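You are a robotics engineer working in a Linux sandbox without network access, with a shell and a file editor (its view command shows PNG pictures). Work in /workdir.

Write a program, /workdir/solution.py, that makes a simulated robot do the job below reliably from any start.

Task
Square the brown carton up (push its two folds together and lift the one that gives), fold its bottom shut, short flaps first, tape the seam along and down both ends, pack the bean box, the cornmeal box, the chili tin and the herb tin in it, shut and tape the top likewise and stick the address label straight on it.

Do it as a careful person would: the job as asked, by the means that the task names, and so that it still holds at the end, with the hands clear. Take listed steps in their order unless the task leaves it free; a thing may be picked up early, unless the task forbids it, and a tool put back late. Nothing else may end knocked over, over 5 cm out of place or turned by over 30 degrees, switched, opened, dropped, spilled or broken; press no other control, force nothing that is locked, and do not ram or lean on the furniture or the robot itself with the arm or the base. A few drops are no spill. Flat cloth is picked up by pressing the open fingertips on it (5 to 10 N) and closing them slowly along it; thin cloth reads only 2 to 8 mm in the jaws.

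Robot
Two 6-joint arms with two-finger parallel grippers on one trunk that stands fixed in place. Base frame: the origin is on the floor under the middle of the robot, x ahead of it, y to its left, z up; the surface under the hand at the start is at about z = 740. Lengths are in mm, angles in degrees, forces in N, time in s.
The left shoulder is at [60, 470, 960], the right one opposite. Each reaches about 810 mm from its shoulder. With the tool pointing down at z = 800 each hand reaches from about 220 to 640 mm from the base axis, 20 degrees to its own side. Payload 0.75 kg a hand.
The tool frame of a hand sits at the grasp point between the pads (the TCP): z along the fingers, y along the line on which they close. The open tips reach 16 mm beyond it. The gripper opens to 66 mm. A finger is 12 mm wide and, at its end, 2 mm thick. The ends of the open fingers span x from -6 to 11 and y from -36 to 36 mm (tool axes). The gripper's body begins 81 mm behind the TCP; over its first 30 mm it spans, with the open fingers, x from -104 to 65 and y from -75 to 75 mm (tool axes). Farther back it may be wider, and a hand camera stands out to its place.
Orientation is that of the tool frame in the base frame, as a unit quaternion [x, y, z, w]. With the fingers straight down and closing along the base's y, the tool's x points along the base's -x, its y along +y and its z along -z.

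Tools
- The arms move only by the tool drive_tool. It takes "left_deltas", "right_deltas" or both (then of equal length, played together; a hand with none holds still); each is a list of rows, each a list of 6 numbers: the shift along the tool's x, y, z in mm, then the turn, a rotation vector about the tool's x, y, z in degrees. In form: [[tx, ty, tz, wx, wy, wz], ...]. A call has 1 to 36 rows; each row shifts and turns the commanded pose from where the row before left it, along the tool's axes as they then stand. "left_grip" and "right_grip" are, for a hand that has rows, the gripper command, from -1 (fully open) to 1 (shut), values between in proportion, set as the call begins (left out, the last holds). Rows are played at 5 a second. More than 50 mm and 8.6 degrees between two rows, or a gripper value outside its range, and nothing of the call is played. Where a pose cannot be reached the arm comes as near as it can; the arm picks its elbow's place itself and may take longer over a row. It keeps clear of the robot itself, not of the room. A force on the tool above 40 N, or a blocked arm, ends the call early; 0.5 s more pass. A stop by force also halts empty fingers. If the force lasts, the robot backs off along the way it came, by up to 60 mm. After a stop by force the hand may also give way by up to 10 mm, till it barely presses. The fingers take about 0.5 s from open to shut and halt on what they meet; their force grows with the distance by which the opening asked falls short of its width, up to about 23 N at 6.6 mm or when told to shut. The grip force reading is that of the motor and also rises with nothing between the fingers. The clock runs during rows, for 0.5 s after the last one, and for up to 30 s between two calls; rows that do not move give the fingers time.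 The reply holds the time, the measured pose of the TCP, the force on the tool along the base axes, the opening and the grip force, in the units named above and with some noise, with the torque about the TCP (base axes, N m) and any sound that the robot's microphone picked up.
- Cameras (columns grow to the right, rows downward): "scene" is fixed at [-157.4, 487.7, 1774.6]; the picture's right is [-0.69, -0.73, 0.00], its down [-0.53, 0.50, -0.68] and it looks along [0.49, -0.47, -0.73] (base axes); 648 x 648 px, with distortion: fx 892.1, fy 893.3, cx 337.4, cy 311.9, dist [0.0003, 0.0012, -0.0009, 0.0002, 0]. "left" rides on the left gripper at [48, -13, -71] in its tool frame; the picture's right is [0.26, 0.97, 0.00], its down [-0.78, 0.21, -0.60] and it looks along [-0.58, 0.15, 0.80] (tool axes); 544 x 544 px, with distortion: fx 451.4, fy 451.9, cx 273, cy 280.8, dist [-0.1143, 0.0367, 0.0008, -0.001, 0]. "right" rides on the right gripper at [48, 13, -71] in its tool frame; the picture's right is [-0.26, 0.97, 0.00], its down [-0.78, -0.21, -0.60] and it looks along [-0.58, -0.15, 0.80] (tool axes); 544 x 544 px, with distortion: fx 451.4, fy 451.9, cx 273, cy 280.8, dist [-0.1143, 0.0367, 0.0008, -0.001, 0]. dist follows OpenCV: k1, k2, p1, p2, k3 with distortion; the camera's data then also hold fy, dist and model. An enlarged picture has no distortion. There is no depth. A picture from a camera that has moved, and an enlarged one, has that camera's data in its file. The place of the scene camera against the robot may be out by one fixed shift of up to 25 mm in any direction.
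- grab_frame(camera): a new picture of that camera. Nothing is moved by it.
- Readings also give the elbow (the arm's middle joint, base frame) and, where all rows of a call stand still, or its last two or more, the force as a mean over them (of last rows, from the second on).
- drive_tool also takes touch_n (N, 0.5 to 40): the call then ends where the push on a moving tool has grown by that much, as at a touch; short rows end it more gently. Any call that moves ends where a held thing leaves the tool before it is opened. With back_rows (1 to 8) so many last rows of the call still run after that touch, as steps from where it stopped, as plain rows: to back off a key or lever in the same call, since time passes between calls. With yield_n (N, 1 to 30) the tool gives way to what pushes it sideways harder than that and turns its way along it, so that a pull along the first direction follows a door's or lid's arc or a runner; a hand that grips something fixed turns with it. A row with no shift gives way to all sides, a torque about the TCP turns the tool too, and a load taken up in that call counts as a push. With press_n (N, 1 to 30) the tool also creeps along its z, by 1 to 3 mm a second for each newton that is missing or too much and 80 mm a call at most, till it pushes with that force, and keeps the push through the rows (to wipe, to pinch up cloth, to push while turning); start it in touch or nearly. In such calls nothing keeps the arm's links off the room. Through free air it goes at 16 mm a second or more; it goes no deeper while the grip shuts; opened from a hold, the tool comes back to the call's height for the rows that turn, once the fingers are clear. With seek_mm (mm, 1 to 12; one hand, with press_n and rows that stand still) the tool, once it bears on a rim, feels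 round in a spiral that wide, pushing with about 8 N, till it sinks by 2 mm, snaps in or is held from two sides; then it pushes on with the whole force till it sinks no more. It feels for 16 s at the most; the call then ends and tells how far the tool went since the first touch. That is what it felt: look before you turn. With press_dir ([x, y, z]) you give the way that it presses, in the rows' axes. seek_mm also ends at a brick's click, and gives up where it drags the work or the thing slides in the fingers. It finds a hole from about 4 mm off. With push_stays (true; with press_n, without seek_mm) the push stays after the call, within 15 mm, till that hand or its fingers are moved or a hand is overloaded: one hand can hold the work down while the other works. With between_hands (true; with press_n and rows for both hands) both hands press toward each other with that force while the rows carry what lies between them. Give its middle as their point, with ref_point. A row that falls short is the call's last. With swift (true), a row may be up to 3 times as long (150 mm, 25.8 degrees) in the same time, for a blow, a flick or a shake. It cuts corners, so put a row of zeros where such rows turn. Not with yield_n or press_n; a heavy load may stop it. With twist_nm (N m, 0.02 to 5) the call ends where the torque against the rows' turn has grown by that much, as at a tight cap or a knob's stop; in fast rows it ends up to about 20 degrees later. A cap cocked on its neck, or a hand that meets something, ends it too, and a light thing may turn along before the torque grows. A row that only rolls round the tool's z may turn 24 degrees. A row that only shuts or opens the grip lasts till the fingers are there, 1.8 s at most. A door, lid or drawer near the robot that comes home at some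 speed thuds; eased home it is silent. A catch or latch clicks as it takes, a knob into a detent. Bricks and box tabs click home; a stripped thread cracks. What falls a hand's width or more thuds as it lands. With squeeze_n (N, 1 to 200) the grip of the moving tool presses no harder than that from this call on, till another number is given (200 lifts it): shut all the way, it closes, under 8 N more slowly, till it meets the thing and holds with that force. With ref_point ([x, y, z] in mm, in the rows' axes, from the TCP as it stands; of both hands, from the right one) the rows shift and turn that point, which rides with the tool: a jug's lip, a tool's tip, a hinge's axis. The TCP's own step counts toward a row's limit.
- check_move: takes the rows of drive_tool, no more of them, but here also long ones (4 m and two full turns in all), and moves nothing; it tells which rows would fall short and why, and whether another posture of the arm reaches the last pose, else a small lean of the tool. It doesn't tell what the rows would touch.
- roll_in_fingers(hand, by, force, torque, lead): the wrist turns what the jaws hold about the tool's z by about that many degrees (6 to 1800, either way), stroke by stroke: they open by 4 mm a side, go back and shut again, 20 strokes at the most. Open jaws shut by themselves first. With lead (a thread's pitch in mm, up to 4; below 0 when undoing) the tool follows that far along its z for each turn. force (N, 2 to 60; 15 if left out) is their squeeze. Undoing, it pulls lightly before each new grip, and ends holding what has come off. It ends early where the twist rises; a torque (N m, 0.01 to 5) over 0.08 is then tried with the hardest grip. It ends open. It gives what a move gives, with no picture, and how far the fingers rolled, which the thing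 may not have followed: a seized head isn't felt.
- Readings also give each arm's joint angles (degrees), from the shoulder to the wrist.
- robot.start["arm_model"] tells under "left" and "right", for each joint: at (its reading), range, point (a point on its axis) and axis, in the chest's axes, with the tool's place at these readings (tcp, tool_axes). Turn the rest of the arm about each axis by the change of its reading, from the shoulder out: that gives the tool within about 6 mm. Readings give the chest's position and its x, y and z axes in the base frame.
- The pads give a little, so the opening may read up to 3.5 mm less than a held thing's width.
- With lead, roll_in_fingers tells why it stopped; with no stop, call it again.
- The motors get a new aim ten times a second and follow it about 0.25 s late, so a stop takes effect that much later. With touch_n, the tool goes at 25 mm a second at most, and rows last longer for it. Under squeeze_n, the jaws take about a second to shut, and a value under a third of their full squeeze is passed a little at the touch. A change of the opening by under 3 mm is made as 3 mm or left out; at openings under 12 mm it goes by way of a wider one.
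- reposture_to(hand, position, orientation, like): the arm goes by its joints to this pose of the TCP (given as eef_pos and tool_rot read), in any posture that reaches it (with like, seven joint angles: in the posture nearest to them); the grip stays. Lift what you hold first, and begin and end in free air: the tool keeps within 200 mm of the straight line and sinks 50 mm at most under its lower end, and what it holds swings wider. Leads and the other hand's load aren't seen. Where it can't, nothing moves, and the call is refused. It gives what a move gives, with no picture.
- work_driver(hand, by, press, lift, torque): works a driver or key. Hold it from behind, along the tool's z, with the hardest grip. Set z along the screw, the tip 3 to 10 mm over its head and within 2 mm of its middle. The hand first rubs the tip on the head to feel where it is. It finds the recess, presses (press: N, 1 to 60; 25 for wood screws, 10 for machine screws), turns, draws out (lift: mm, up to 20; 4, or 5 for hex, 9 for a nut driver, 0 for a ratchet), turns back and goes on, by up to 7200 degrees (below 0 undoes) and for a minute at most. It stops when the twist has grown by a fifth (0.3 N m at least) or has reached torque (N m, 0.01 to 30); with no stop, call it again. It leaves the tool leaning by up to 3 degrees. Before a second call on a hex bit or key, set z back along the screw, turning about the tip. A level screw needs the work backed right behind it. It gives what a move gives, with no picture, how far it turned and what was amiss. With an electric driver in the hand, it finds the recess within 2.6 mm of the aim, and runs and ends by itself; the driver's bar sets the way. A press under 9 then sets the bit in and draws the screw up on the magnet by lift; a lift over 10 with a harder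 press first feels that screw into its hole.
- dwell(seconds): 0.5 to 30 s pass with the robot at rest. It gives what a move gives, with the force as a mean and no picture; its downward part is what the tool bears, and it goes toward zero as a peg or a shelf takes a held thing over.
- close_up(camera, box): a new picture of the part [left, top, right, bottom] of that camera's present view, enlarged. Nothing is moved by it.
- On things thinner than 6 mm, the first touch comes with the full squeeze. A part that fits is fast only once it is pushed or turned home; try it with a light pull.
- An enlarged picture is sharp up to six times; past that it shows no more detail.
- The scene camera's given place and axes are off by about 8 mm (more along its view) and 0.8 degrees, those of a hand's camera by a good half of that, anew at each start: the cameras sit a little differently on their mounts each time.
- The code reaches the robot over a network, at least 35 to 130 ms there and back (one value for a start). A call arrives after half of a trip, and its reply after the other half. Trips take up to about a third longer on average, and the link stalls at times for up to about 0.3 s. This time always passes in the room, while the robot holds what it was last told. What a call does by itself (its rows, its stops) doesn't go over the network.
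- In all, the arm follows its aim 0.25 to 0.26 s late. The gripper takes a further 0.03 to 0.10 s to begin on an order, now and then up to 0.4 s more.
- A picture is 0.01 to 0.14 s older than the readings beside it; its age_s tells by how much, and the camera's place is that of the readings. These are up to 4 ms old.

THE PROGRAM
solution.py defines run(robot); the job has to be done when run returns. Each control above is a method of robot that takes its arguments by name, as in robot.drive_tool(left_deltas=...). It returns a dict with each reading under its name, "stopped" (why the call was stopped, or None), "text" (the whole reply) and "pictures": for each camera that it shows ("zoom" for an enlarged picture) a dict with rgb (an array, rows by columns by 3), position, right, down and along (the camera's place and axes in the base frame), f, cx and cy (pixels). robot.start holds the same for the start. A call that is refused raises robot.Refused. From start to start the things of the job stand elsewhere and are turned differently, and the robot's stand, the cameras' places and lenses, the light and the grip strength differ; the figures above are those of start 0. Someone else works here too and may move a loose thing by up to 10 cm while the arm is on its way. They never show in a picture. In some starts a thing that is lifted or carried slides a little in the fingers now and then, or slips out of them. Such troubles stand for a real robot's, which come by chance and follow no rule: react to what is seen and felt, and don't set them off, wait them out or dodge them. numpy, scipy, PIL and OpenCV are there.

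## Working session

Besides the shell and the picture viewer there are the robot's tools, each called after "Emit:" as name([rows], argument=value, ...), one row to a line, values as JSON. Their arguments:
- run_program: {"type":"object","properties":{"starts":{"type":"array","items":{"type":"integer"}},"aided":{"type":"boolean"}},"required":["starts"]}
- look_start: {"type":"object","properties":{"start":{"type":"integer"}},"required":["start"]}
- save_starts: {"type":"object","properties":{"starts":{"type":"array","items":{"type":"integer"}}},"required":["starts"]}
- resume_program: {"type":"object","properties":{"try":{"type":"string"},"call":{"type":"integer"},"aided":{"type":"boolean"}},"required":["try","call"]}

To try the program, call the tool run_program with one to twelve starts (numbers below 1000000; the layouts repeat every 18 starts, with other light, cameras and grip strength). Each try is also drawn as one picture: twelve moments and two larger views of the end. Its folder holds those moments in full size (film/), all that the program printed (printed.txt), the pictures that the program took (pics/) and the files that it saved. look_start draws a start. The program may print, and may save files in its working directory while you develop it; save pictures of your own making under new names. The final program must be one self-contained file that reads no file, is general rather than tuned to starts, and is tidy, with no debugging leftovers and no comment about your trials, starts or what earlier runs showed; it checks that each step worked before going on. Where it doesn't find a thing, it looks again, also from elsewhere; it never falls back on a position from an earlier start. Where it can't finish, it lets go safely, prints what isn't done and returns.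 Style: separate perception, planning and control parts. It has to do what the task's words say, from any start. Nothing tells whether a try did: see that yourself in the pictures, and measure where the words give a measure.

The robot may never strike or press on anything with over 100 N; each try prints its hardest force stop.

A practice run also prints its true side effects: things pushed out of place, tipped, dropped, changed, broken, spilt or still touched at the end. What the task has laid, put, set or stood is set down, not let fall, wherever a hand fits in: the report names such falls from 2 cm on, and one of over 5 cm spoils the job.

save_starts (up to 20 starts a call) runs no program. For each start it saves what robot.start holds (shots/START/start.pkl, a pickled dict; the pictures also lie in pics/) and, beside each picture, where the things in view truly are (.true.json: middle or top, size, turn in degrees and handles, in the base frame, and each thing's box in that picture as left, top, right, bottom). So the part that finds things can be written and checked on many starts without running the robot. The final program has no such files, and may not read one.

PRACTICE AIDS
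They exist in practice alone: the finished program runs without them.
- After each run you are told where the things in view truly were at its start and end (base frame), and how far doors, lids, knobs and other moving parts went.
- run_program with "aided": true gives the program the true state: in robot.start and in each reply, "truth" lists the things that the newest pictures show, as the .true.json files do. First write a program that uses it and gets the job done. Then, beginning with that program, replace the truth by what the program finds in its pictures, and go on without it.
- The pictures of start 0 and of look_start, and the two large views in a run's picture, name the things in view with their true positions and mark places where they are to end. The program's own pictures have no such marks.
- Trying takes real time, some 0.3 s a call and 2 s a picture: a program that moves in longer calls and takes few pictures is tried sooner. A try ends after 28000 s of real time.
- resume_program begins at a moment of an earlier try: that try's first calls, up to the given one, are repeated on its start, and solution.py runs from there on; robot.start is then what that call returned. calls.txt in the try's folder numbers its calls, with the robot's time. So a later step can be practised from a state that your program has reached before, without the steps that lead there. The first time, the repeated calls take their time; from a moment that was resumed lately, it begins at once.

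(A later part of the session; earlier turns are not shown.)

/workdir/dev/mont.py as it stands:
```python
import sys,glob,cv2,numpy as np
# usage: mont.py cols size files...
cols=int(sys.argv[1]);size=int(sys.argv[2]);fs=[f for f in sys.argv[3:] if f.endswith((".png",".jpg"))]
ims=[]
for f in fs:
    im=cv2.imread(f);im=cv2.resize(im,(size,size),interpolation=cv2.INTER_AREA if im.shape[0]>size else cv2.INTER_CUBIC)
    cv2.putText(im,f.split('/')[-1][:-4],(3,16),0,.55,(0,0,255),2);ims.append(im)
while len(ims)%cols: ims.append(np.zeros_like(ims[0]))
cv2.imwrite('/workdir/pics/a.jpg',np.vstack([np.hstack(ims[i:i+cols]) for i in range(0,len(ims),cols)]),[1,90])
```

View /workdir/runs/120_start116/film.png

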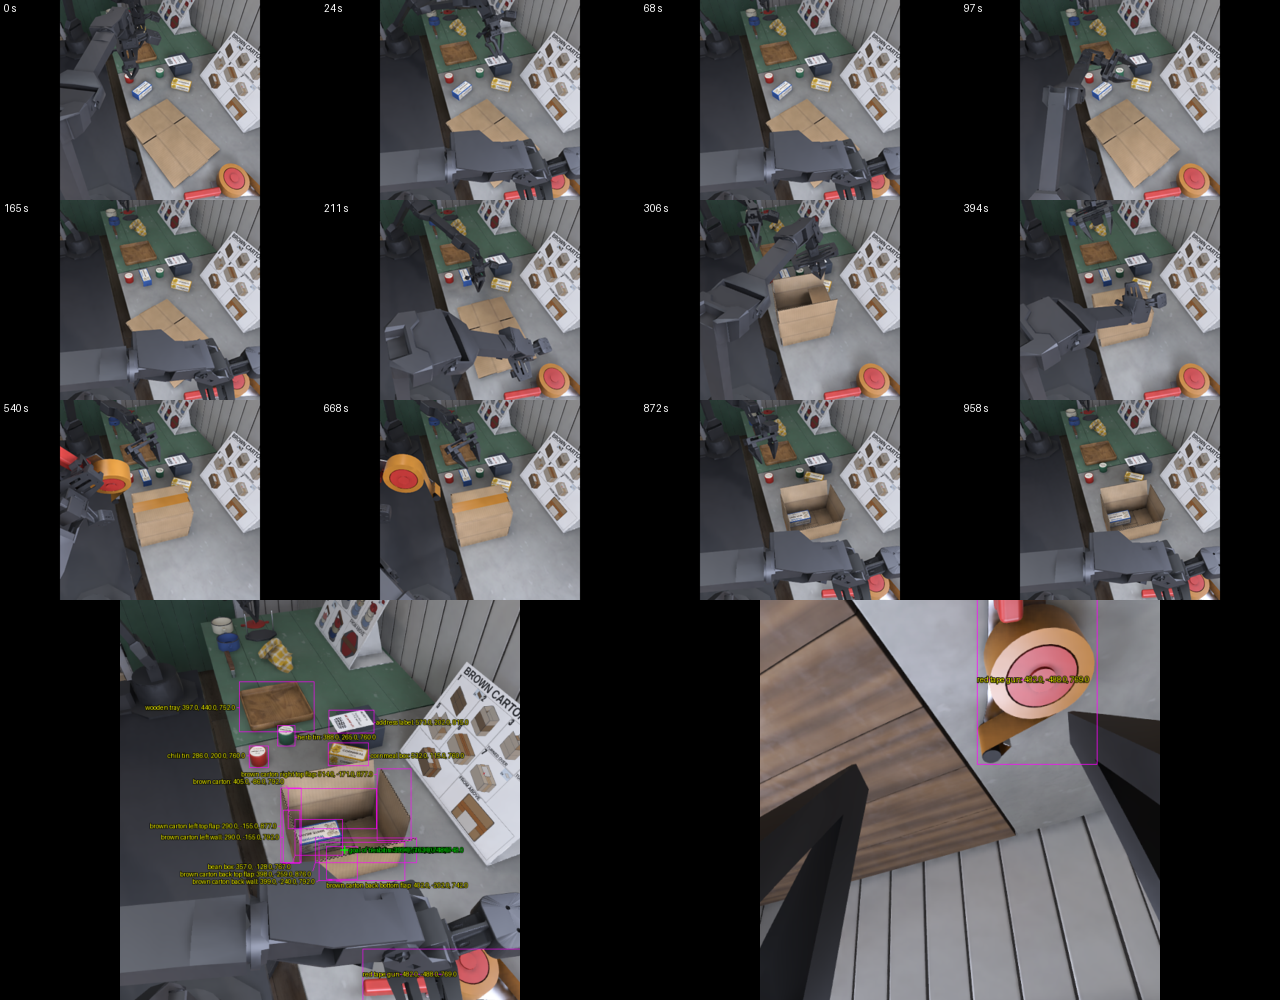

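```bash
cd /workdir; tail -60 runs/120_start116/calls.txt | cut -c1-220; ls runs/120_start116/pics | tail -12
```

```text
453 874.3 s grab_frame
454 878.4 s drive_tool
455 878.5 s grab_frame
456 881.9 s drive_tool
457 882.0 s grab_frame
458 888.8 s drive_tool
459 888.9 s grab_frame
460 892.8 s drive_tool
461 892.9 s grab_frame
462 898.3 s drive_tool
463 900.6 s drive_tool
464 900.7 s grab_frame
465 901.7 s drive_tool
466 902.7 s drive_tool
467 904.1 s drive_tool
468 906.3 s drive_tool
469 907.9 s drive_tool
470 909.3 s drive_tool
471 910.5 s drive_tool
472 911.7 s drive_tool
473 913.1 s drive_tool
474 914.5 s drive_tool
475 918.1 s drive_tool
476 918.2 s grab_frame
477 922.2 s drive_tool
478 922.3 s grab_frame
479 924.5 s drive_tool
480 924.7 s grab_frame
481 925.5 s drive_tool
482 925.6 s grab_frame
483 928.0 s drive_tool
484 928.1 s grab_frame
485 928.9 s drive_tool
486 929.0 s grab_frame
487 931.4 s drive_tool
488 931.5 s grab_frame
489 932.3 s drive_tool
490 932.4 s grab_frame
491 934.8 s drive_tool
492 934.8 s grab_frame
493 935.7 s drive_tool
494 935.8 s grab_frame
495 938.0 s drive_tool
496 938.2 s grab_frame
497 939.0 s drive_tool
498 939.1 s grab_frame
499 941.4 s drive_tool
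500 941.6 s grab_frame
501 942.4 s drive_tool
502 942.5 s grab_frame
503 944.8 s drive_tool
504 944.9 s grab_frame
505 945.7 s drive_tool
506 945.8 s grab_frame
507 948.1 s drive_tool
508 948.2 s grab_frame
509 949.1 s drive_tool
510 949.2 s grab_frame
511 954.0 s drive_tool
512 957.9 s drive_tool
550_left.json
550_left.png
552_right.json
552_right.png
554_left.json
554_left.png
556_right.json
556_right.png
558_left.json
558_left.png
560_right.json
560_right.png
```

```bash
cd /workdir; cat parts/30_things.py parts/50_routes.py; sed -n 1,70p parts/55_moves.py
```

```text
# ======================================================================================================================
# Models: the things
# ======================================================================================================================

TABLE = 740.0
BASE = Pose()
TABLE_BLOCK, PLATFORM = Box(BASE, (150, -1200, 0), (1200, 1200, TABLE)), Box(BASE, (-500, -700, 0), (185, 700, 830))
COLUMNS = [Box(Pose(Chain(hand).shoulder), (-55, -55, -130), (55, 55, 60)) for hand in HANDS]

FAR, LEFT, NEAR, RIGHT, TOP = range(5)
CARD, HALF_LENGTH, HALF_WIDTH, WALL, FLAP = 3.5, 110.0, 75.0, 101.0, 75.5
# Tape is heard to come off the gun once for each stretch of about this length. It goes so far down each end.
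TAPE_STRETCH, END_TAPE = 18.3, 50.0


class Carton:
    """The carton as panels. Its frame sits amid the rim that is worked on, z out of that end and x along the seam.

    corner is the angle between the walls (90 when square); upper and lower are the flaps' angles at that end and at
    the other one, 0 in line with their walls and 90 shut.
    """

    def __init__(self, pose, corner=90.0, upper=(0, 0, 0, 0), lower=(0, 0, 0, 0)):
        self.pose, self.corner, self.upper, self.lower = pose, corner, vec(*upper), vec(*lower)

    @classmethod
    def lying(cls, spot, corner):
        """On a long wall, whose middle and long edge the level frame spot gives, its bottom flaps toward -x."""
        middle = vec(-WALL / 2, -HALF_WIDTH * cosd(corner), CARD + HALF_WIDTH * sind(corner))
        return cls(spot @ Pose(middle, axes(-X, x=Y)), corner)

    @classmethod
    def standing(cls, spot, corner, upper, upright):
        """On its shut bottom, or else on its top flaps, over the level frame spot."""
        height = WALL + (CARD / 2 if upright else FLAP)
        return cls(spot @ Pose(Z * height), corner, upper, [90 * upright] * 4)

    @property
    def upright(self):
        return self.lower.min() > 45

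    def wall(self, side):
        """The frame amid a wall's upper hinge: y along it, x outward. Also the wall's half length and its inset."""
        across = vec(cosd(self.corner), sind(self.corner), 0)
        out, middle, half, inset = ((np.cross(across, Z), X * HALF_LENGTH, HALF_WIDTH, CARD) if side in (FAR, NEAR)
                                    else (Y, across * HALF_WIDTH, HALF_LENGTH, 0))
        sign = 1 if side in (FAR, LEFT) else -1
        return self.pose @ Pose(sign * (middle + out * CARD / 2) - Z * inset, axes(Z, x=sign * out)), half, inset

    def hinge(self, side):
        return self.wall(side)[0]

    def flap(self, side, angle=None):
        frame, half, inset = self.wall(side)
        turn = Pose(R=rot(Y, -(self.upper[side] if angle is None else angle)))
        half -= 3 if inset else 1
        return Box(frame @ turn, (-CARD / 2, -half, 0), (CARD / 2, half, FLAP))

    def body(self):
        """The walls, and the lower flaps with them."""
        panels = []
        for side in range(4):
            frame, half, inset = self.wall(side)
            depth = WALL - 2 * inset
            panels.append(Box(frame, (-CARD / 2, -half, -depth), (CARD / 2, half, 0)))
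            half -= 3 if inset else 1
            panels.append(Box(frame @ Pose(-Z * depth, rot(Y, self.lower[side])), (-CARD / 2, -half, -FLAP),
                              (CARD / 2, half, 0)))
        return panels

    def blocks(self, without=()):
        return self.body() + [self.flap(side) for side in range(4) if side not in without]

    def solids(self):
        return [block.corners() for block in self.blocks()]

    def stretches(self, face):
        """Frames amid each stretch of tape on a face, x out of the face and y across the tape."""
        if face == TOP:
            middles = np.arange(TAPE_STRETCH / 2 - HALF_LENGTH, HALF_LENGTH, TAPE_STRETCH)
            return [self.pose @ Pose((along, 0, CARD / 2), axes(X, x=Z)) for along in middles]
        return [self.hinge(face) @ Pose((CARD / 2, 0, CARD - END_TAPE * share)) for share in (1 / 6, 1 / 2, 5 / 6)]

    def moved(self, shift):
        return Carton(self.pose.moved(shift), self.corner, self.upper, self.lower)

    def swayed(self, angle):
        """The same carton shifted to its left on the long flaps that it stands on."""
        shift = self.pose.y * FLAP * sind(angle)
        return Carton(self.pose.moved(shift), self.corner, self.upper, self.lower + (0, angle, 0, -angle))

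    def with_flaps(self, angles):
        """The same carton with the upper flaps of a dict at other angles."""
        return Carton(self.pose, self.corner, [angles.get(side, self.upper[side]) for side in range(4)], self.lower)


def rectangle(x, y, z, middle=(0, 0)):
    """Points round a level rectangle of these half sides."""
    along, across = np.arange(-x, x, 1.0), np.arange(-y, y, 1.0)
    sides = [(t, y) for t in along] + [(-t, -y) for t in along] + [(x, -t) for t in across] + [(-x, t) for t in across]
    return np.c_[np.add(sides, middle), np.full(len(sides), z)]


def circle(radius, z, middle=(0, 0), count=90):
    angles = np.linspace(0, 360, count, endpoint=False)
    return np.c_[middle[0] + radius * cosd(angles), middle[1] + radius * sind(angles), np.full(count, z)]


# A loose thing as it lies, in a level frame on the table: blocks that hold it, the marks of its top (tint, weight,
# points), the turn after which it looks the same, the cell that it is sought with, the least score of a find, and how
# wide it is between the fingers.
Kind = namedtuple("Kind", "blocks marks period cell least width")
GOODS_HEIGHT, GOODS_WIDTH, LABEL_HEIGHT, GUN_HEIGHT = 40.0, 50.0, 75.5, 29.0


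def goods_kind(hue, length, width, height, labelled):
    """A box or, as long as it is wide, a tin. Its upper face is white in a coloured frame, or all of that colour."""
    def ring(inset):
        if length == width:
            return circle(width / 2 - inset, height)
        return rectangle(length / 2 - inset, width / 2 - inset, height)

    if labelled:
        marks = [(hue, 1, ring(1.5)), (hue, -0.8, ring(5.5)), ("bright", 0.6, ring(5.5)), ("bright", -0.6, ring(1.5))]
    else:
        marks = [(hue, 0.6, ring(3)), (hue, 0.4, ring(13)), (hue, -1, ring(-5)), ("bright", -0.5, ring(9))]
    block = (-length / 2, -width / 2, 0), (length / 2, width / 2, height)
    return Kind([block], marks, 0 if length == width else 180, 2.5, 0.55 if labelled else 0.45, width)


def goods_lies(hue, length):
    """A box or tin as it stands, on its side, and upside down."""
    return [goods_kind(hue, length, GOODS_WIDTH, GOODS_HEIGHT, True),
            goods_kind(hue, length, GOODS_HEIGHT, GOODS_WIDTH, length > GOODS_WIDTH),
            goods_kind(hue, length, GOODS_WIDTH, GOODS_HEIGHT, False)]


GOODS = {"bean box": goods_lies("blue", 105), "cornmeal box": goods_lies("yellow", 105),
         "chili tin": goods_lies("red", 50), "herb tin": goods_lies("green", 50)}

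# The label on its feeder: the frame lies under the label's middle, x from its free end toward the feeder.
LABEL = Kind([((-36, -61, 0), (87, 61, LABEL_HEIGHT)), ((-70, -50, 60), (0, 50, LABEL_HEIGHT))],
             [("bright", 1, rectangle(55, 36, LABEL_HEIGHT)), ("bright", -0.7, rectangle(59, 40, LABEL_HEIGHT)),
              ("bright", -0.6, rectangle(46, 49, LABEL_HEIGHT, (26, 0))[46 + 46:])], 360, 3.0, 0.2, 0)

STUCK_LABEL = Kind([], [("bright", 1, rectangle(55, 36, 0)), ("bright", -1, rectangle(60, 41, 0))], 180, 3.0, 0.25, 0)

# The tape gun on its side plate: the frame lies under the roller, x from the handle toward the roller, y toward the
# roll. Overturned, it has its handle at the same place in the frame, and the plate hides most of the roll's red hub.
HANDLE, HANDLE_WIDTH, ROLL, OVERTURNED_ROLL = (-230, 32.6), 22.0, (-108.5, 58), (-108.5, 7.2)
HANDLE_MARKS = [("red", 1, rectangle(62, 8, 45, HANDLE)), ("red", -0.5, rectangle(68, 14, 45, HANDLE))]
GUN = Kind([((-295, 21, 13), (-165, 44, 45)), ((-165, 3, 0), (-53, 113, 58)), ((-60, -12, 0), (12, 45, 58))],
           HANDLE_MARKS + [("red", 1, circle(33, 56, ROLL)), ("red", -1, circle(41, 56, ROLL))],
           360, 4.0, 0.9, HANDLE_WIDTH)
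OVERTURNED_GUN = GUN._replace(
    blocks=[GUN.blocks[0], ((-170, -48, 0), (-53, 72, 58)), ((-60, 10, 0), (12, 77, 58))],
    marks=[("red", 1, rectangle(53, 8, 45, (-238, HANDLE[1]))), ("red", -0.7, rectangle(60, 14, 45, (-238, HANDLE[1]))),
           ("red", 0.4, circle(31, 56, OVERTURNED_ROLL)[57:79]), ("red", -0.6, circle(33, 56, ROLL)[:45]),
           ("red", -0.4, rectangle(8, 6, 56, (-168, HANDLE[1])))], least=0.7)

# The flat carton, in the frame of Carton.lying.
FLAT = Kind([((-126, -262, 0), (126, 112, 12))],
            [("brown", 1, rectangle(120, 180, 8, (0, -75))), ("brown", -1, rectangle(133, 192, 8, (0, -75)))],
            180, 6.0, 0.4, 0)

# The ways in which each loose thing may lie: as it should, and after a fall.
LIES = {**GOODS, "label": [LABEL], "tape gun": [GUN, OVERTURNED_GUN], "flat carton": [FLAT]}

# Until the table has been seen, all of it counts as laden, and its far side as walled off.
UNSEEN = [Box(BASE, (150, -1200, 0), (1200, 1200, 835)),
          Box(Pose((570, 0, TABLE), rot(Y, 12)), (0, -900, 0), (300, 900, 340))]


def blocks_of(kind, spot):
    return [Box(spot, low, high) for low, high in kind.blocks]


class Scene:
    """What is known of the room: fixed blocks, the spot and lie of each loose thing, and the opened carton."""

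    def __init__(self):
        self.fixed, self.spots, self.carton, self.bare = UNSEEN, {}, None, None
        self.kinds = {name: lies[0] for name, lies in LIES.items()}

    def blocks_of(self, name):
        return blocks_of(self.kinds[name], self.spots[name])

    def blocks(self, without=()):
        """All that is in the way, but for the named things; "table" and "carton" may be named too."""
        blocks = [PLATFORM, *COLUMNS] + self.fixed + ([] if "table" in without else [TABLE_BLOCK])
        blocks += [block for name in self.spots if name not in without for block in self.blocks_of(name)]
        return blocks if self.carton is None or "carton" in without else blocks + self.carton.blocks()
# ======================================================================================================================
# Planning: room for the arms
# ======================================================================================================================

class Space:
    """The free room of one arm among blocks and beside the other arm."""

    MARGIN = 22.0

    def __init__(self, arm, blocks, other=None, opening=None):
        self.arm, self.blocks = arm, blocks
        self.tool = arm.tool_balls(opening)
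        self.other = None if other is None else other.chain.balls(other.q, other.tool_balls())

    def clearances(self, postures):
        centres, radii = self.arm.chain.balls(postures, self.tool)
        room = np.min([block.distance(centres) for block in self.blocks], 0)
        room[:, :Chain.SHOULDER_BALLS] = np.inf
        if self.other is not None:
            others, sizes = self.other[0][0], self.other[1]
            squares = np.sum(centres ** 2, -1)[..., None] + np.sum(others ** 2, -1) - 2 * centres @ others.T
            room = np.minimum(room, (np.sqrt(np.maximum(squares, 0)) - sizes - 8).min(-1))
        return (room - radii).min(-1)

    def rate(self, poses, enough=MARGIN):
        """How well a run of tool poses can be done: the least of clearance and joint slack, capped at enough."""
        postures = [self.arm.chain.solve(pose) for pose in poses]
        least = min(map(slack, postures))
        if least < 0 or np.abs(np.diff(postures, axis=0)).max(initial=0) > 130:
            return -1000.0
        reach = min(200 - q[2] for q in postures), min(q[2] - 22 for q in postures)
        return min(enough, 3 * least, 3 * min(reach), self.clearances(postures).min())

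    def route(self, goal):
        """Postures to go through, by the joints, from the arm's aim to a goal posture.

        Near its ends a route may be as tight as they are. Where no roomy one is found, a tighter one has to do.
        """
        start, chain = self.arm.q, self.arm.chain
        ends = self.clearances([start, goal])
        nodes = [start, goal]
        for q, rise, back in itertools.product((start, goal), (0, 40, 110, 200), (0, 25, 60)):
            nodes.append(chain.solve(chain.pose(q).ahead(-back).moved(Z * rise)) if rise or back else None)
        chance = np.random.default_rng(0)
        for margin, widening in zip([self.MARGIN] * 4 + [16, 12, 8], (0.08, 0.08, 0.035, 0.035, 0.02, 0.01, 0)):
            for share, spread in zip(np.clip(chance.uniform(-0.2, 1.2, 25), 0, 1), chance.uniform(0.3, 1.4, 25)):
                stray = chance.normal(size=6) * (22, 18, 18, 30, 22, 35) - 18 * np.eye(6)[1]
                nodes.append(start + share * (goal - start) + spread * stray)
            nodes = nodes[:2] + [q for q in nodes[2:] if slack(q) > 2 and q[4] > 0]
            way = self.search(np.array(nodes), ends, margin, widening)
            if way is not None:
                return way
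        raise Trouble(f"no free way for the {self.arm.hand} arm")

    def search(self, nodes, ends, margin, widening):
        """The shortest chain of free legs from the first node to the second, testing legs only as they are needed."""
        weights = vec(8, 8, 7, 3, 3.5, 1.5)
        lengths = norm((nodes[:, None] - nodes) * weights)

        def free(postures):
            away = norm((postures[:, None] - nodes[:2]) * weights)
            return self.clearances(postures) >= np.minimum(margin, (ends - 2 + widening * away).min(1))

        usable = free(nodes)
        costs, passed = (lengths + 60) * np.outer(usable, usable), set()
        for _ in range(400):
            total, before = dijkstra(costs, indices=1, return_predecessors=True)
            if not np.isfinite(total[0]):
                return None
            way = [0]
            while way[-1] != 1:
                way.append(before[way[-1]])
            for a, b in zip(way, way[1:]):
                count = int(lengths[a, b] / 16) + 2
                if (a, b) not in passed and not free(np.linspace(nodes[a], nodes[b], count)).all():
                    costs[a, b] = costs[b, a] = 0
                    break
                passed.add((a, b))
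            else:
                return list(nodes[way[1:]])
        return None
# ======================================================================================================================
# Planning: tool poses for each kind of move
# ======================================================================================================================

def tip_at(point, R, offset=(0, 0, 0)):
    """The tool pose that puts the shut fingers' tip, or a point at an offset from it, on a point."""
    return Pose(point - R @ (FINGERTIP + offset), R)


def pressing(pose, force):
    return Push(pose, np.asarray(force, float), pose @ FINGERTIP)


def gazes(hand, target, azimuth, tilt, distance):
    """Tool poses that show a target to the hand's camera from about one direction, each with its cost."""
    for swing, nod, farther, roll in itertools.product((0, -25, 25), (0, -12, 12, 24), (0, -60, 60), range(0, 360, 30)):
        along = lean(rot(Z, azimuth + swing) @ X, tilt + nod)
        camera = Pose(target - along * (distance + farther), axes(along, x=rot(Z, roll) @ X) @ rot(X, -8))
        yield abs(swing) + 2 * abs(nod) + abs(farther) / 2, camera @ camera_mount(hand).inv()


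def goods_grasp(kind, turn, slant, depth, along=0):
    """The hand across a box or tin, in that thing's frame, slanted along it."""
    return tip_at(vec(along, 0, kind.blocks[0][1][2] - depth), rot(Z, turn) @ rot(Y, slant) @ axes(-Z, y=Y))


def hover(grasp):
    """Short of a grasp, where the hand's camera shows the thing between the fingers."""
    return grasp @ Pose((30, 0, -90))


def flat_drag(spot, along, turn):
    """The shut right hand upright on the flat carton, at a place between its folds."""
    return tip_at(spot @ vec(0, along, 2 * CARD), spot.R @ axes(lean(Y, 6), x=rot(Z, turn) @ X))


def fold_stop(spot, corner):
    """The shut left hand with its tip on the table against the left fold; it leans out as the wall rises.

    At first the fingers' backs are nearly upright, since a tip that leads them wedges itself into the fold.
    """
    R = spot.R @ axes(lean(-Y, np.interp(corner, (20, 85), (19, 42))), x=-X)
    return tip_at(spot @ vec(0, HALF_LENGTH + 2, 1), R)


def squeeze_limit(spot, torque):
    """The push between the folds at which one of the arms' waists bears a torque, in N m."""
    levers = [abs(np.cross(spot.p - Chain(hand).shoulder, spot.y)[2]) for hand in HANDS]
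    return min(26.0, 1000 * torque / max(levers))


def right_fold(spot, corner):
    return spot @ vec(0, -HALF_LENGTH - 2 * HALF_WIDTH * cosd(corner), CARD + 2 * HALF_WIDTH * sind(corner))


def fold_hook(spot, corner):
    """The open right hand with its outer finger behind the right fold."""
    hang = np.interp(corner, (12, 45), (0, 6))
    return tip_at(right_fold(spot, corner) - Z * hang, spot.R @ axes(lean(Y, 15), x=-X), (0, -FULL_OPENING / 2, 0))


def top_drag(spot, corner):
    """The open right hand with its inner fingertip on the lying tube's upper wall."""
    R = spot.R @ axes(lean(Y, np.interp(corner, (88, 108), (4, -4))), x=-X)
    return tip_at(right_fold(spot, corner) + spot.R @ vec(0, 63, CARD), R, (0, FULL_OPENING / 2 + 1, 0))


def flap_pinch(tube):
    """The right hand on the lying tube's right short flap, in the carton's frame."""
    R = axes(-Z * sind(38) + Y * cosd(38), y=X)
```

```bash
cd /workdir; cat dev/ck.py; ls runs/*.pkl | tr '\n' ' '; echo; ls dev; ls -d runs/*_start* | awk -F_start '{print $2%18, $0}' | grep '^8 ' | tail; cat dev/exp.py; sed -n 70,203p parts/55_moves.py | grep -n "def packing" -A14
```

```text
from h import *
def load(f):
    J=Job.__new__(Job)
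    with open(f,'rb') as fh: pickle.load(fh); n,name,d,truth=pickle.load(fh)
    J.__dict__.update(d); fix_kinds(J); return J,truth
runs/scene_0.pkl runs/scene_1.pkl runs/scene_10.pkl runs/scene_106.pkl runs/scene_11.pkl runs/scene_12.pkl runs/scene_13.pkl runs/scene_18.pkl runs/scene_2.pkl runs/scene_20.pkl runs/scene_24.pkl runs/scene_27.pkl runs/scene_28.pkl runs/scene_3.pkl runs/scene_30.pkl runs/scene_32.pkl runs/scene_33.pkl runs/scene_34.pkl runs/scene_35.pkl runs/scene_36.pkl runs/scene_37.pkl runs/scene_39.pkl runs/scene_4.pkl runs/scene_40.pkl runs/scene_43.pkl runs/scene_45.pkl runs/scene_46.pkl runs/scene_48.pkl runs/scene_5.pkl runs/scene_50.pkl runs/scene_53.pkl runs/scene_56.pkl runs/scene_58.pkl runs/scene_59.pkl runs/scene_6.pkl runs/scene_60.pkl runs/scene_64.pkl runs/scene_66.pkl runs/scene_68.pkl runs/scene_7.pkl runs/scene_70.pkl runs/scene_74.pkl runs/scene_75.pkl runs/scene_76.pkl runs/scene_77.pkl runs/scene_78.pkl runs/scene_79.pkl runs/scene_8.pkl runs/scene_80.pkl runs/scene_81.pkl runs/scene_82.pkl runs/scene_83.pkl runs/scene_9.pkl runs/scene_92.pkl runs/scene_93.pkl runs/scene_94.pkl runs/scene_96.pkl runs/scene_97.pkl 
__pycache__
_t.py
cal0.py
cal1.py
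cal2.py
cal3.py
ck.py
data.py
design.py
dry.py
dv.py
ed.py
exp.py
fitk.py
geo.py
h.py
kin.py
lay.py
mkscenes.py
mont.py
ov.py
plot.py
proof.py
rep.py
sag.py
sag2.py
sfm.py
sol.py
sq.py
stage.py
steps.py
stub.py
t_a.py
t_agree.py
t_all.py
t_at.py
t_blk.py
t_cal.py
t_cl.py
t_dbg.py
t_edges.py
t_find.py
t_flip.py
t_glare.py
t_grasp.py
t_gunreach.py
t_gv.py
t_inside.py
t_label.py
t_lay.py
t_look.py
t_map.py
t_motor.py
t_near.py
t_over.py
t_pack.py
t_plan.py
t_re.py
t_reach.py
t_relay.py
t_rock.py
t_route.py
t_route2.py
t_route3.py
t_sight.py
t_sites.py
t_slip.py
t_sq14.py
t_st.py
t_swing.py
t_tint.py
t_tstat.py
tp.py
x0.py
8 runs/098_start8
8 runs/099_start8
8 runs/101_start8
8 runs/114_start80
8 runs/120_start116
from stage import *
def run(robot): whole(robot,tape=False)
115:def packing_grasps(kind):
116-    """The shallow grasps with which the gripper fits into the carton."""
117-    return [goods_grasp(kind, turn, slant, 15) for slant in (10, -25) for turn in range(0, 360, kind.period or 30)]
118-
119-
120:def packing_pose(carton, name, width, grasp):
121-    """The hand as it sets a box or tin into the carton: on its inner edge, the wrist leaning toward the middle."""
122-    along, side = PACKING[name]
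123-    edge = Pose((along, side * 13, 2 - WALL), rot(X, side * 16))
124-    return carton.pose @ edge @ level(0, side * width / 2, 0, -heading(along * grasp.z)) @ grasp
125-
126-
127-def label_pinch(frame, skew, along, height):
128-    """The left hand on the label's free end, closing across its faces; frame lies amid the label."""
129-    return tip_at(frame @ vec(along, 0, height), frame.R @ rot(Y, 36) @ rot(Z, skew) @ axes(X, y=Z))
130-
131-
132-def dab(frame, along, height):
133-    """The shut right hand with its tip on the label, amid which frame lies."""
134-    return tip_at(frame @ vec(along, 0, height), frame.R @ axes(lean(vec(-0.3, 1, 0), 25), x=-Y))
```

```bash
cd /workdir; ls runs/120_start116/pics | grep png | tail -24 | tr '\n' ' '; ./py dev/mont.py 4 400 $(ls runs/120_start116/pics/*.png | tail -20 | head -12)
```

```text
502_left.png 504_left.png 506_left.png 508_left.png 510_right.png 513_left.png 526_left.png 528_right.png 530_left.png 532_right.png 534_left.png 536_right.png 538_left.png 540_right.png 542_left.png 544_right.png 546_left.png 548_right.png 550_left.png 552_right.png 554_left.png 556_right.png 558_left.png 560_right.png 
```

View /workdir/pics/a.jpg

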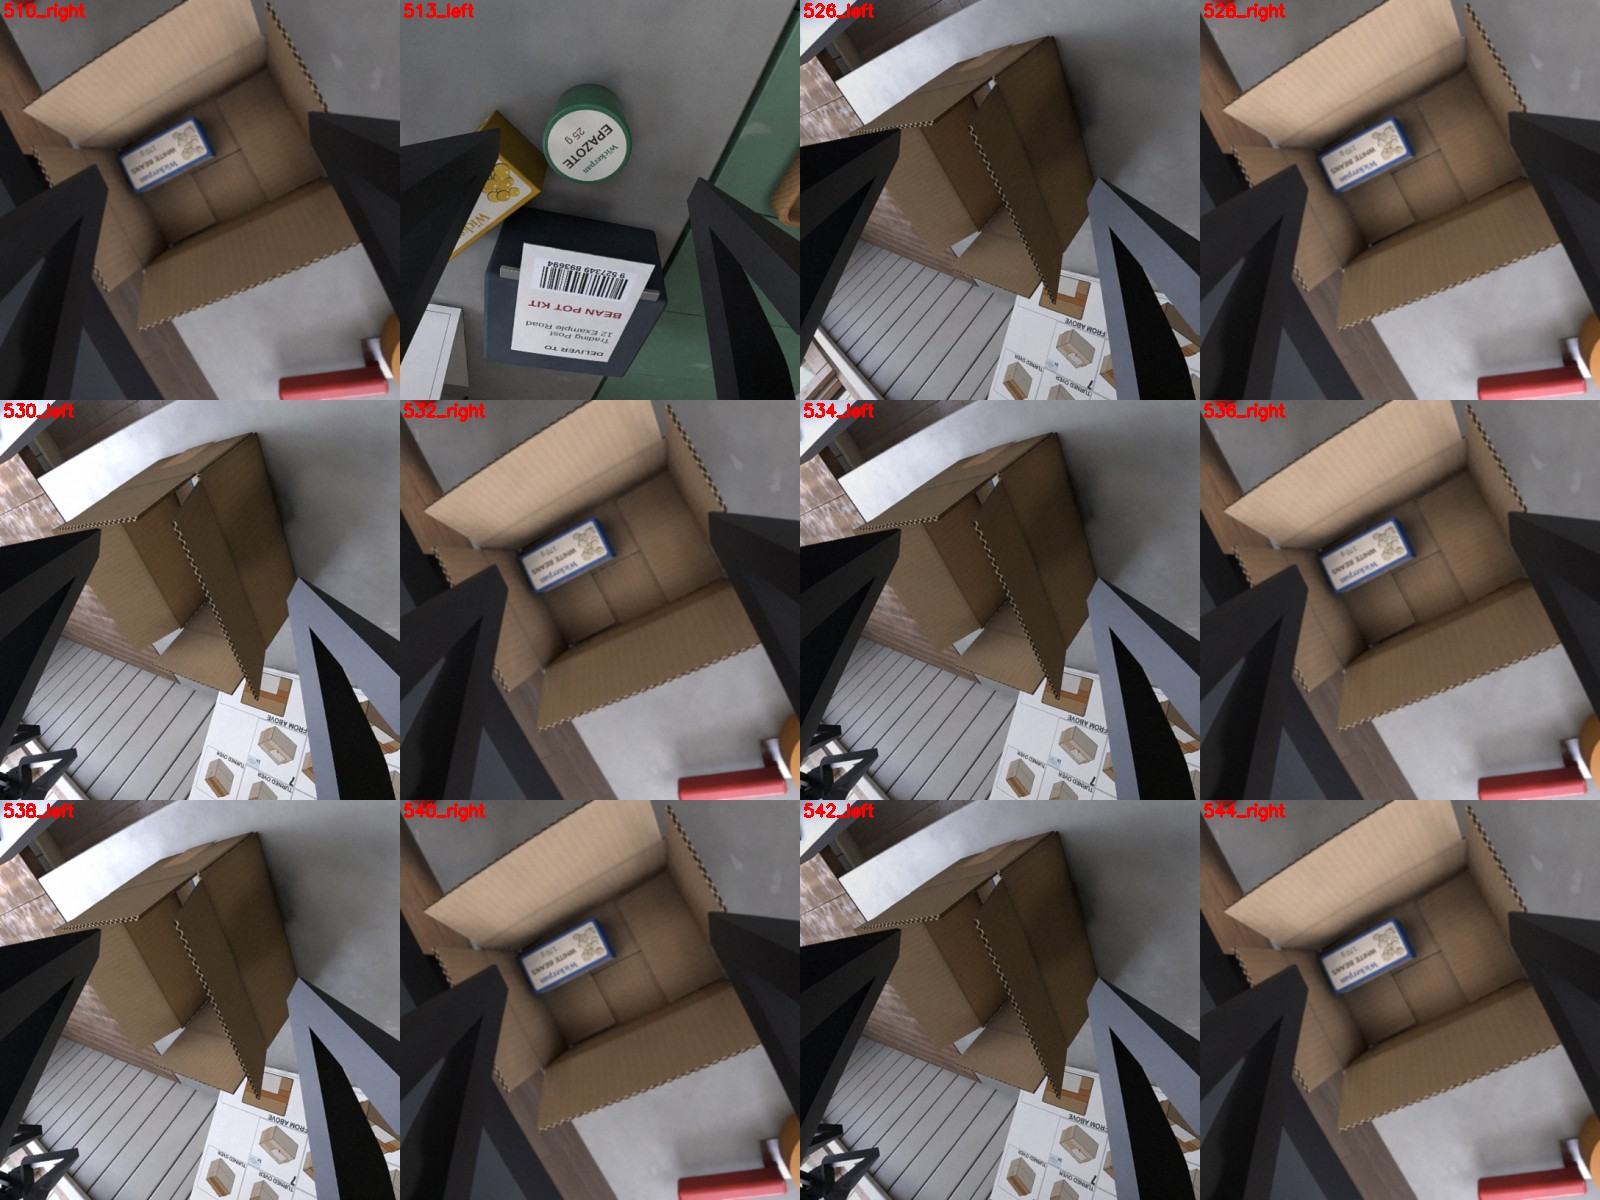

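```bash
cd /workdir; cat dev/t_pack.py | head -60; cat dev/mkscenes.py | head -40; cat dev/h.py | head -60
```

```text
from sol import *
np.set_printoptions(precision=1,suppress=True,linewidth=200)
arms={h:Arm(h) for h in HANDS}
for y,yaw in((-100,-8),(-115,-2),(-160,-8)):
  K=Carton.standing(level(408,y,TABLE,yaw),90,(0,-28,0,-28),True)
  for n in GOODS:
    T=packing_pose(K,n); sp=Space(arms['right'],K.blocks()+[PLATFORM],opening=58)
    qs=[arms['right'].chain.solve(T.moved(Z*z)) for z in(0,40,80,120,160,200)]
    print(y,n,sp.clearances(qs),qs[0],[int(slack(q)) for q in qs])
  sp=Space(arms['right'],[PLATFORM,TABLE_BLOCK],opening=22)
  a=arms['right']; 
  for z in(-3,-25,-46):
    T=gun_at(K,NEAR,-126,z,(6.5,-.5)); q=a.chain.solve(T.pose,-1); 
    a.load=Load(np.vstack([block.balls() for block in blocks_of(GUN, GUN_HELD.inv() @ Pose(-Z * GUN_HEIGHT))]),0,0)
    print('near',z,q,sp.clearances(q),Space(a,[PLATFORM],opening=22).clearances(q)); a.load=None
"""dumps /tmp/sceneS.pkl from the newest survey checkpoint of each start"""
import ck,glob,pickle,re
for f in sorted(glob.glob('/workdir/runs/*/ck_*01make_room.pkl')):
    s=re.search(r'start(\d+)',f).group(1); J,t=ck.load(f); pickle.dump(J.scene,open(f'/tmp/scene{s}.pkl','wb'))
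"""dev harness: logging proxy, checkpoints, scene peeks"""
import pickle, os, sys, time, traceback
from sol import *
import sol, dv
np.set_printoptions(precision=1,suppress=True,linewidth=220)
log=dv.log
CAL11={'left':([-.44,-.64,.27,1.09,-.04,-.37],[3.6,.3,-9.4,-.29,.27,.17]),'right':([.62,-.01,-.62,-1.81,.6,-1.71],[-.4,.06,-1.04,-.41,-.11,-.24])}
class Proxy:
    dry=False; owed=''
    def __init__(s,robot,calls=0):
        s.r=robot; s.calls=calls; s.start=robot.start; s.Refused=robot.Refused; s.truth={}; s.hands=None; s.quiet=False; s.n=0; s.scene=None; s.tag=''; s.fresh={}; s.note(robot.start)
        with open('replies.pkl','ab') as fh: pickle.dump((calls,{a:b for a,b in robot.start.items() if a not in('pictures','text')}),fh)
    def note(s,r):
        if r.get('pictures'): s.fresh={t['name']:t for t in r.get('truth') or []}; s.truth.update(s.fresh)
    def __getattr__(s,name):
        if name.startswith('__'): raise AttributeError(name)
        def f(**k):
            r=getattr(s.r,name)(**k); s.calls+=1; s.note(r); H=s.hands
            if name=='close_up': s.owed+=str(r.get('heard') or '')
            elif s.owed: r['heard']=s.owed+' '+str(r.get('heard') or ''); s.owed=''
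            with open('replies.pkl','ab') as fh: pickle.dump((s.calls,{a:b for a,b in r.items() if a not in('pictures','text')}),fh)
            if name in('drive_tool',) and H and not s.quiet:
                H.reply=r
                for h in HANDS:
                    if h+'_deltas' in k:
                        m=H.pose(h); a=H.arms[h].aim
                        log(f"#{s.calls} {h[0]}",m.p.round().astype(int),'e',m.p-a.p,'F',H.force(h).round().astype(int),'op',r[h+'_opening'],'q',H.joints(h).astype(int),r.get('heard') or '')
            if r.get('stopped'): log('  STOP',s.calls,r['stopped'][:160])
            for x in r:
                if 'out of reach' in x: log('  OOR',s.calls,str(r[x])[:160])
            for c,p in (r.get('pictures') or {}).items():
                s.n+=1; nm=f'v{s.n:03d}_{s.tag or k.get("camera")}'; s.tag=''
                cv2.imwrite(nm+'.jpg',p['rgb'][:,:,::-1],[1,92])
                if k.get('camera')!='scene' and H:
                    pickle.dump(dict(pic=p,truth=r.get('truth'),r={a:b for a,b in H.reply.items() if a not in('pictures','truth','text')},cam=k.get('camera'),cal={h:(a.offsets,a.mount,a.chain.shoulder) for h,a in H.arms.items()}),open(nm+'.pkl','wb'))
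            return r
        return f
    def peek(s,c,rad=250,tag='s'):
        v=s.scene; u=v.project(c); w=min(324,rad*v.K[0,0]/np.linalg.norm(c-v.pose.p)); u=np.clip(u,w,648-w); s.tag=tag
        s.close_up(camera='scene',box=[int(b) for b in(u[0]-w,u[1]-w,u[0]+w,u[1]+w)])
    def carton(s):
        t=s.truth.get('brown carton',{})
        log('   carton',t.get('centre'),t.get('yaw'),t.get('tilt'),'in',s.truth.get('brown carton inside',{}).get('top'),' '.join(f"{''.join(w[0] for w in k[13:].replace('back','k').split()[:2])}={v['now']:.0f}" for k,v in sorted(s.truth.items()) if 'now' in v))
    def show(s,*names):
        for k,t in s.fresh.items():
            if any(n in k for n in names): log('   ',k,t.get('centre'),t.get('yaw'),t.get('tilt'),t.get('foot_top_z'))
def rig(robot,resume=None):
    """bench for start 11 with its known calibration"""
    P=Proxy(robot,resume[1] if resume else 0); P.scene=dv.View(pickle.load(open('/workdir/shots/11/start.pkl','rb'))['pictures']['scene'])
    H=Hands(P); P.hands=H
    for h,a in H.arms.items():
        a.offsets=vec(*CAL11[h][0]); a.mount=nudge(vec(*CAL11[h][1])); a.chain.shoulder=a.chain.shoulder-Z*3; H.adopt(h); a.opening=H.opening(h)
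    return P,H
O=Pose()
ROOM=[Box(O,(200,-900,600),(900,900,740)),Box(O,(-400,-700,0),(190,700,830)),Box(Pose((590,-220,740),rot(Y,25)),(0,-240,0),(100,240,330))]
def travel(H,h,T,blocks,**k):
    a=H.arms[h]; q=a.chain.solve(T) if isinstance(T,Pose) else T
    if slack(q)<0: raise Trouble(f'unreachable {h} {T.p} {q}')
    if a.adrift: H.anchor(h)
    H.move({h:Space(a,ROOM+blocks,H.arms[OTHER[h]]).route(q)},step=38,turn=7,**k)
```

```bash
cd /workdir; ls runs/*/ck_*pack* | awk -F'_start' '{split($2,a,"/"); print a[1]%18, $0}' | sort -n -s -k1,1 | awk '{last[$1]=$2} END{for(k in last) print k,last[k]}' | sort -n; cat parts/80_run.py; cat parts/20_arm.py; cat dev/stage.py
```

```text
0 runs/108_start36/ck_0327_09pack_all.pkl
1 runs/108_start37/ck_0357_09pack_all.pkl
2 runs/115_start92/ck_0328_09pack_all.pkl
3 runs/115_start93/ck_0348_09pack_all.pkl
4 runs/115_start94/ck_0392_09pack_all.pkl
5 runs/115_start77/ck_0520_09pack_all.pkl
6 runs/115_start96/ck_0340_09pack_all.pkl
7 runs/115_start97/ck_0381_09pack_all.pkl
8 runs/114_start80/ck_0374_09pack_all.pkl
9 runs/114_start81/ck_0443_09pack_all.pkl
10 runs/108_start46/ck_0331_09pack_all.pkl
11 runs/114_start83/ck_0352_09pack_all.pkl
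12 runs/108_start48/ck_0507_09pack_all.pkl
13 runs/101_start13/ck_0612_10pack_all.pkl
14 runs/109_start68/ck_0375_09pack_all.pkl
15 runs/104_start33/ck_0340_09pack_all.pkl
16 runs/109_start70/ck_0390_09pack_all.pkl
17 runs/108_start53/ck_0352_09pack_all.pkl
# Each step of the job: what it does, and the method of Job that does it.
STEPS = [("finding the things", "survey"), ("making room", "make_room"), ("squaring the carton", "square"),
         ("standing it bottom up", "stand"),
         ("folding the bottom's short flaps", "fold_shorts"), ("folding the bottom's long flaps", "fold_longs"),
         ("taping the bottom", "tape"), ("turning the carton over", "flip"), ("spreading the top flaps", "spread"),
         ("packing", "pack_all"), ("folding the top's short flaps", "fold_shorts"),
         ("raising the top's long flaps", "unspread"), ("folding the top's long flaps", "fold_longs"),
         ("taping the top", "tape"), ("sticking the label on", "label"), ("putting the tape gun back", "stow_gun"),
         ("clearing the hands", "finish")]


def run(robot):
    job = Job(robot)
    for number, (_, method) in enumerate(STEPS):
        try:
            job.attempt(getattr(job, method))
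        except Exception as trouble:
            job.give_up()
            print(f"Stopped: {trouble}. Not done: {', '.join(what for what, _ in STEPS[number:])}.")
            return
    print("The carton is packed, taped and labelled.")
# ======================================================================================================================
# Models: the arms
# ======================================================================================================================

HANDS = ("left", "right")
SIDE = {"left": 1, "right": -1}
OTHER = {"left": "right", "right": "left"}
JOINT_RANGE = np.array([[-175, 175], [-104, 70], [2, 178], [-175, 175], [-105, 126], [-175, 175]], float)
FULL_OPENING, GRASP_OPENING = 66.0, 62.0
FINGERTIP = vec(2.5, 0, 16)
FINGER_SLOPE = 0.293


class Chain:
    """Kinematics of one arm. Joint angles are the six that move, from the shoulder to the wrist."""

    UPPER, FORE, TOOL, CRANK = 305.9, 300.0, 200.0, 11.3
    # So many of the balls that cover the arm lie so near its shoulder that only the other arm can meet them.
    SHOULDER_BALLS = 2

    def __init__(self, hand):
        self.sense = -SIDE[hand]
        self.shoulder = vec(60, 470 * SIDE[hand], 960)

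    def links(self, q):
        """Elbow, wrist, tool point, tool axes and joint axes, for one posture or an array of them."""
        q = np.moveaxis(np.asarray(q, float), -1, 0)
        base = rot(Z, self.sense * q[0])
        fore = base @ rot(Y, q[1] + q[2] - 90)
        bent = fore @ rot(X, self.sense * q[3]) @ rot(Y, q[4])
        tool = bent @ rot(X, self.sense * q[5]) @ rot(Y, 90)
        elbow = self.shoulder + (base @ rot(Y, q[1] + self.CRANK))[..., 2] * self.UPPER
        wrist = elbow + fore[..., 0] * self.FORE
        spins = [self.sense * base[..., 2], base[..., 1], base[..., 1],
                 self.sense * fore[..., 0], bent[..., 1], self.sense * bent[..., 0]]
        return elbow, wrist, wrist + tool[..., 2] * self.TOOL, tool, spins

    def pose(self, q):
        return Pose(*self.links(q)[2:4])

    def solve(self, pose, bend=1):
        """The elbow-up posture for a tool pose with the wrist bent one way; None out of reach."""
        span = pose.p - pose.z * self.TOOL - self.shoulder
        length = norm(span)
        if not 60 < length < self.UPPER + self.FORE - 1:
            return None
        slant = np.degrees(np.arccos(span[2] / length))
        upper, fore = (np.degrees(np.arccos((a * a + length ** 2 - b * b) / (2 * a * length)))
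                       for a, b in ((self.UPPER, self.FORE), (self.FORE, self.UPPER)))
        m = (rot(Z, heading(span)) @ rot(Y, slant + fore - 90)).T @ pose.R @ rot(Y, -90)
        wrist = np.degrees([self.sense * np.arctan2(bend * m[1, 0], -bend * m[2, 0]),
                            bend * np.arccos(np.clip(m[0, 0], -1, 1)),
                            self.sense * np.arctan2(bend * m[0, 1], bend * m[0, 2])])
        return vec(self.sense * heading(span), slant - upper - self.CRANK, upper + fore + self.CRANK, *wrist)

    def torques(self, q, force, point):
        """Joint torques (N m) of a force on the hand."""
        elbow, wrist, _, _, spins = self.links(q)
        pivots = np.array([self.shoulder, self.shoulder, elbow, wrist, wrist, wrist])
        return np.sum(np.cross(point - pivots, force) * spins, 1) / 1000

    def turn_over(self, first, last, point):
        """Postures from one bend of the wrist to the other that keep a point of the tool on a straight line."""
        ends, postures = [self.pose(q) @ point for q in (first, last)], [first]
        for share in np.linspace(0, 1, 13)[1:]:
            q = postures[-1] + (last - first) / 12
            for _ in range(4):
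                now = self.pose(q) @ point
                slopes = 1000 * np.array([self.torques(q, way, now)[:3] for way in (X, Y, Z)])
                q[:3] += np.degrees(np.linalg.solve(slopes, ends[0] + share * (ends[1] - ends[0]) - now))
            postures.append(q)
        return postures[1:]

    def own_weight(self, q):
        """Joint torques (N m) of the arm's own weight."""
        elbow, wrist, point, tool, _ = self.links(q)
        masses = ((7.8, self.shoulder + 0.68 * (elbow - self.shoulder), 2), (7.2, elbow + 0.7 * (wrist - elbow), 3),
                  (7.4, point + tool @ vec(-10, 0, -115), 6))
        return sum(self.torques(q, -weight * Z, at) * (np.arange(6) < joints) for weight, at, joints in masses)

    def balls(self, q, tool_balls):
        """Centres (postures, balls, 3) and radii of balls that cover the arm and what rides on the tool."""
        elbow, wrist, point, tool, _ = self.links(np.atleast_2d(q))
        centres = [self.shoulder + share * (elbow - self.shoulder) for share in (0.55, 0.8, 1.0)]
        centres += [elbow + share * (wrist - elbow) for share in np.linspace(0.15, 1, 7)]
        riding = point[:, None] + tool_balls[:, :3] @ tool.transpose(0, 2, 1)
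        return np.concatenate([np.stack(centres, 1), riding], 1), np.r_[[48] * 3, [40] * 7, tool_balls[:, 3]]


def slack(q):
    """Degrees to the nearest joint limit, or to the straight wrist where the arm loses a freedom."""
    if q is None:
        return -np.inf
    return min((q - JOINT_RANGE[:, 0]).min(), (JOINT_RANGE[:, 1] - q).min(), abs(q[4]) - 6, q[2] - 20)


def gripper_balls(hand, opening):
    """Rows of centre and radius, in tool axes, that cover the gripper."""
    finger = [(2.5 + side * x, y, z, radius) for side in (-1, 1) for x, y, z, radius in
              ((3, 2, 12, 4), (5, 3, 3, 6), (7, 5, -9, 8), (10, 8, -24, 10), (13, 11, -42, 13), (8, 10, -61, 13))]
    balls = [(x, side * (y + opening / 2), z, radius) for x, y, z, radius in finger for side in (-1, 1)]
    balls += [(0, y, -81, 17) for y in np.linspace(-60, 60, 7)]
    balls += [(48, -13 * SIDE[hand], -80, 19), (30, -8 * SIDE[hand], -92, 18), (-82, 0, -117, 28), (-48, 0, -125, 20),
              (-5, 0, -112, 33), (-5, 0, -148, 35)]
    return np.array(balls, float)


def camera_mount(hand):
    """The nominal frame of a hand's camera in tool axes."""
    side = SIDE[hand]
    return Pose((48, -13 * side, -71), axes((-0.58, 0.15 * side, 0.80), x=(0.26 * side, 0.97, 0)))
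"""runs stages of the Job with checkpoints; resumes by matching robot.start"""
from h import *
import glob,re
_fit=sol.fit_outline
def _logged(*a,**k):
    r=_fit(*a,**k); log('   fit',r[0],'+-',r[1],round(r[2],2)); return r
sol.fit_outline=_logged
def checkpoint(P,J,name):
    H=J.hands; r,rep=H.robot,H.reply; H.robot=None; H.reply={a:b for a,b in rep.items() if a not in('pictures','text')}
    with open(f'ck_{P.calls:04d}_{name}.pkl','wb') as f: pickle.dump((H.reply['time'],H.reply['left_joint angles']+H.reply['right_joint angles']),f); pickle.dump((P.calls,name,J.__dict__,P.truth),f)
    H.robot,H.reply=r,rep; log(f'== CK {P.calls} before {name} t={rep["time"]}')
def begin(robot):
    s=os.getcwd().split('_start')[-1]; st=robot.start
    P=Proxy(robot); J=Job(P); name=None
    if st['time']>0:
        best=None
        for f in sorted(glob.glob(f'/workdir/runs/*_start{s}/ck_*.pkl')):
            with open(f,'rb') as fh: t,q=pickle.load(fh)
            e=abs(t-st['time'])+np.abs(vec(*q)-(st['left_joint angles']+st['right_joint angles'])).sum()
            if best is None or e<=best[0]: best=e,f
        with open(best[1],'rb') as fh: pickle.load(fh); P.calls,name,d,P.truth=pickle.load(fh)
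        J.__dict__.update(d); fix_kinds(J); J.hands.robot=P; J.hands.reply=st; log('resumed',best)
    P.hands=J.hands; P.scene=None
    f=f'/workdir/runs/scene_{s}.pkl'
    if 'scene' in (st.get('pictures') or {}) and st['time']==0: pickle.dump({a:b for a,b in st['pictures']['scene'].items()},open(f,'wb'))
    if os.path.exists(f): P.scene=dv.View(pickle.load(open(f,'rb')))
    return P,J,name
def report(P,J):
    K=J.scene.carton; f=J.scene.spots.get('flat carton')
    P.peek((K.pose.p-Z*40) if K else f.p-Y*60 if f else vec(400,-100,740),330); P.carton()
    if K: log('   est',K.pose.p,'yaw',round(K.pose.yaw,1),'corner',round(K.corner,1),K.upper)
    elif f: log('   est',f.p,round(f.yaw-90,1))
def stages(robot,names,until=None,loud=(),tape=None,init=None):
    P,J,first=begin(robot)
    if tape is not None:
        import tp; tp.watch(P,J,tape)
    if init: init(P,J)
    names=names[names.index(first) if first else 0:]
    for n in names:
        if n!=first and n!='survey': P.quiet=True; J.hands.call('dwell',seconds=0.5); checkpoint(P,J,n)
        if n==until: break
        P.quiet=n not in loud
        try: getattr(J,n)() if isinstance(n,str) else n(P,J)
        except Trouble as e: log('TROUBLE',n,e,[f'{f.name}:{f.lineno}' for f in traceback.extract_tb(e.__traceback__)[1:]]); report(P,J); break
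        report(P,J)
    else: P.quiet=True; J.hands.call('dwell',seconds=0.5); checkpoint(P,J,'end')
    return P,J

def whole(robot,until=None,loud=(),tape=False,init=None,start=None):
    """all STEPS, checkpoints named by number"""
    P,J,first=begin(robot); t0=time.time()
    if tape is not None:
        import tp; tp.watch(P,J,tape)
    if init: init(P,J)
    k0=int(first[:2]) if first else 0
    if start is not None: k0=start
    for k,(what,n) in list(enumerate(STEPS))[k0:]:
        if k!=k0: P.quiet=True; J.hands.call('dwell',seconds=0.5); checkpoint(P,J,f'{k:02d}{n}')
        if k==until: break
        P.quiet=n not in loud; P.step=k
        try: J.attempt(getattr(J,n)) if hasattr(J,'attempt') else getattr(J,n)()
        except Trouble as e:
            log('TROUBLE',n,e,[f'{f.name}:{f.lineno}' for f in traceback.extract_tb(e.__traceback__)[1:]]); report(P,J)
            if hasattr(J,'give_up'): J.give_up()
            break
        report(P,J)
    else: log('ALL DONE',J.hands.reply['time'])
    log('real time',round(time.time()-t0),'cpu',round(time.process_time()))
    return P,J
```

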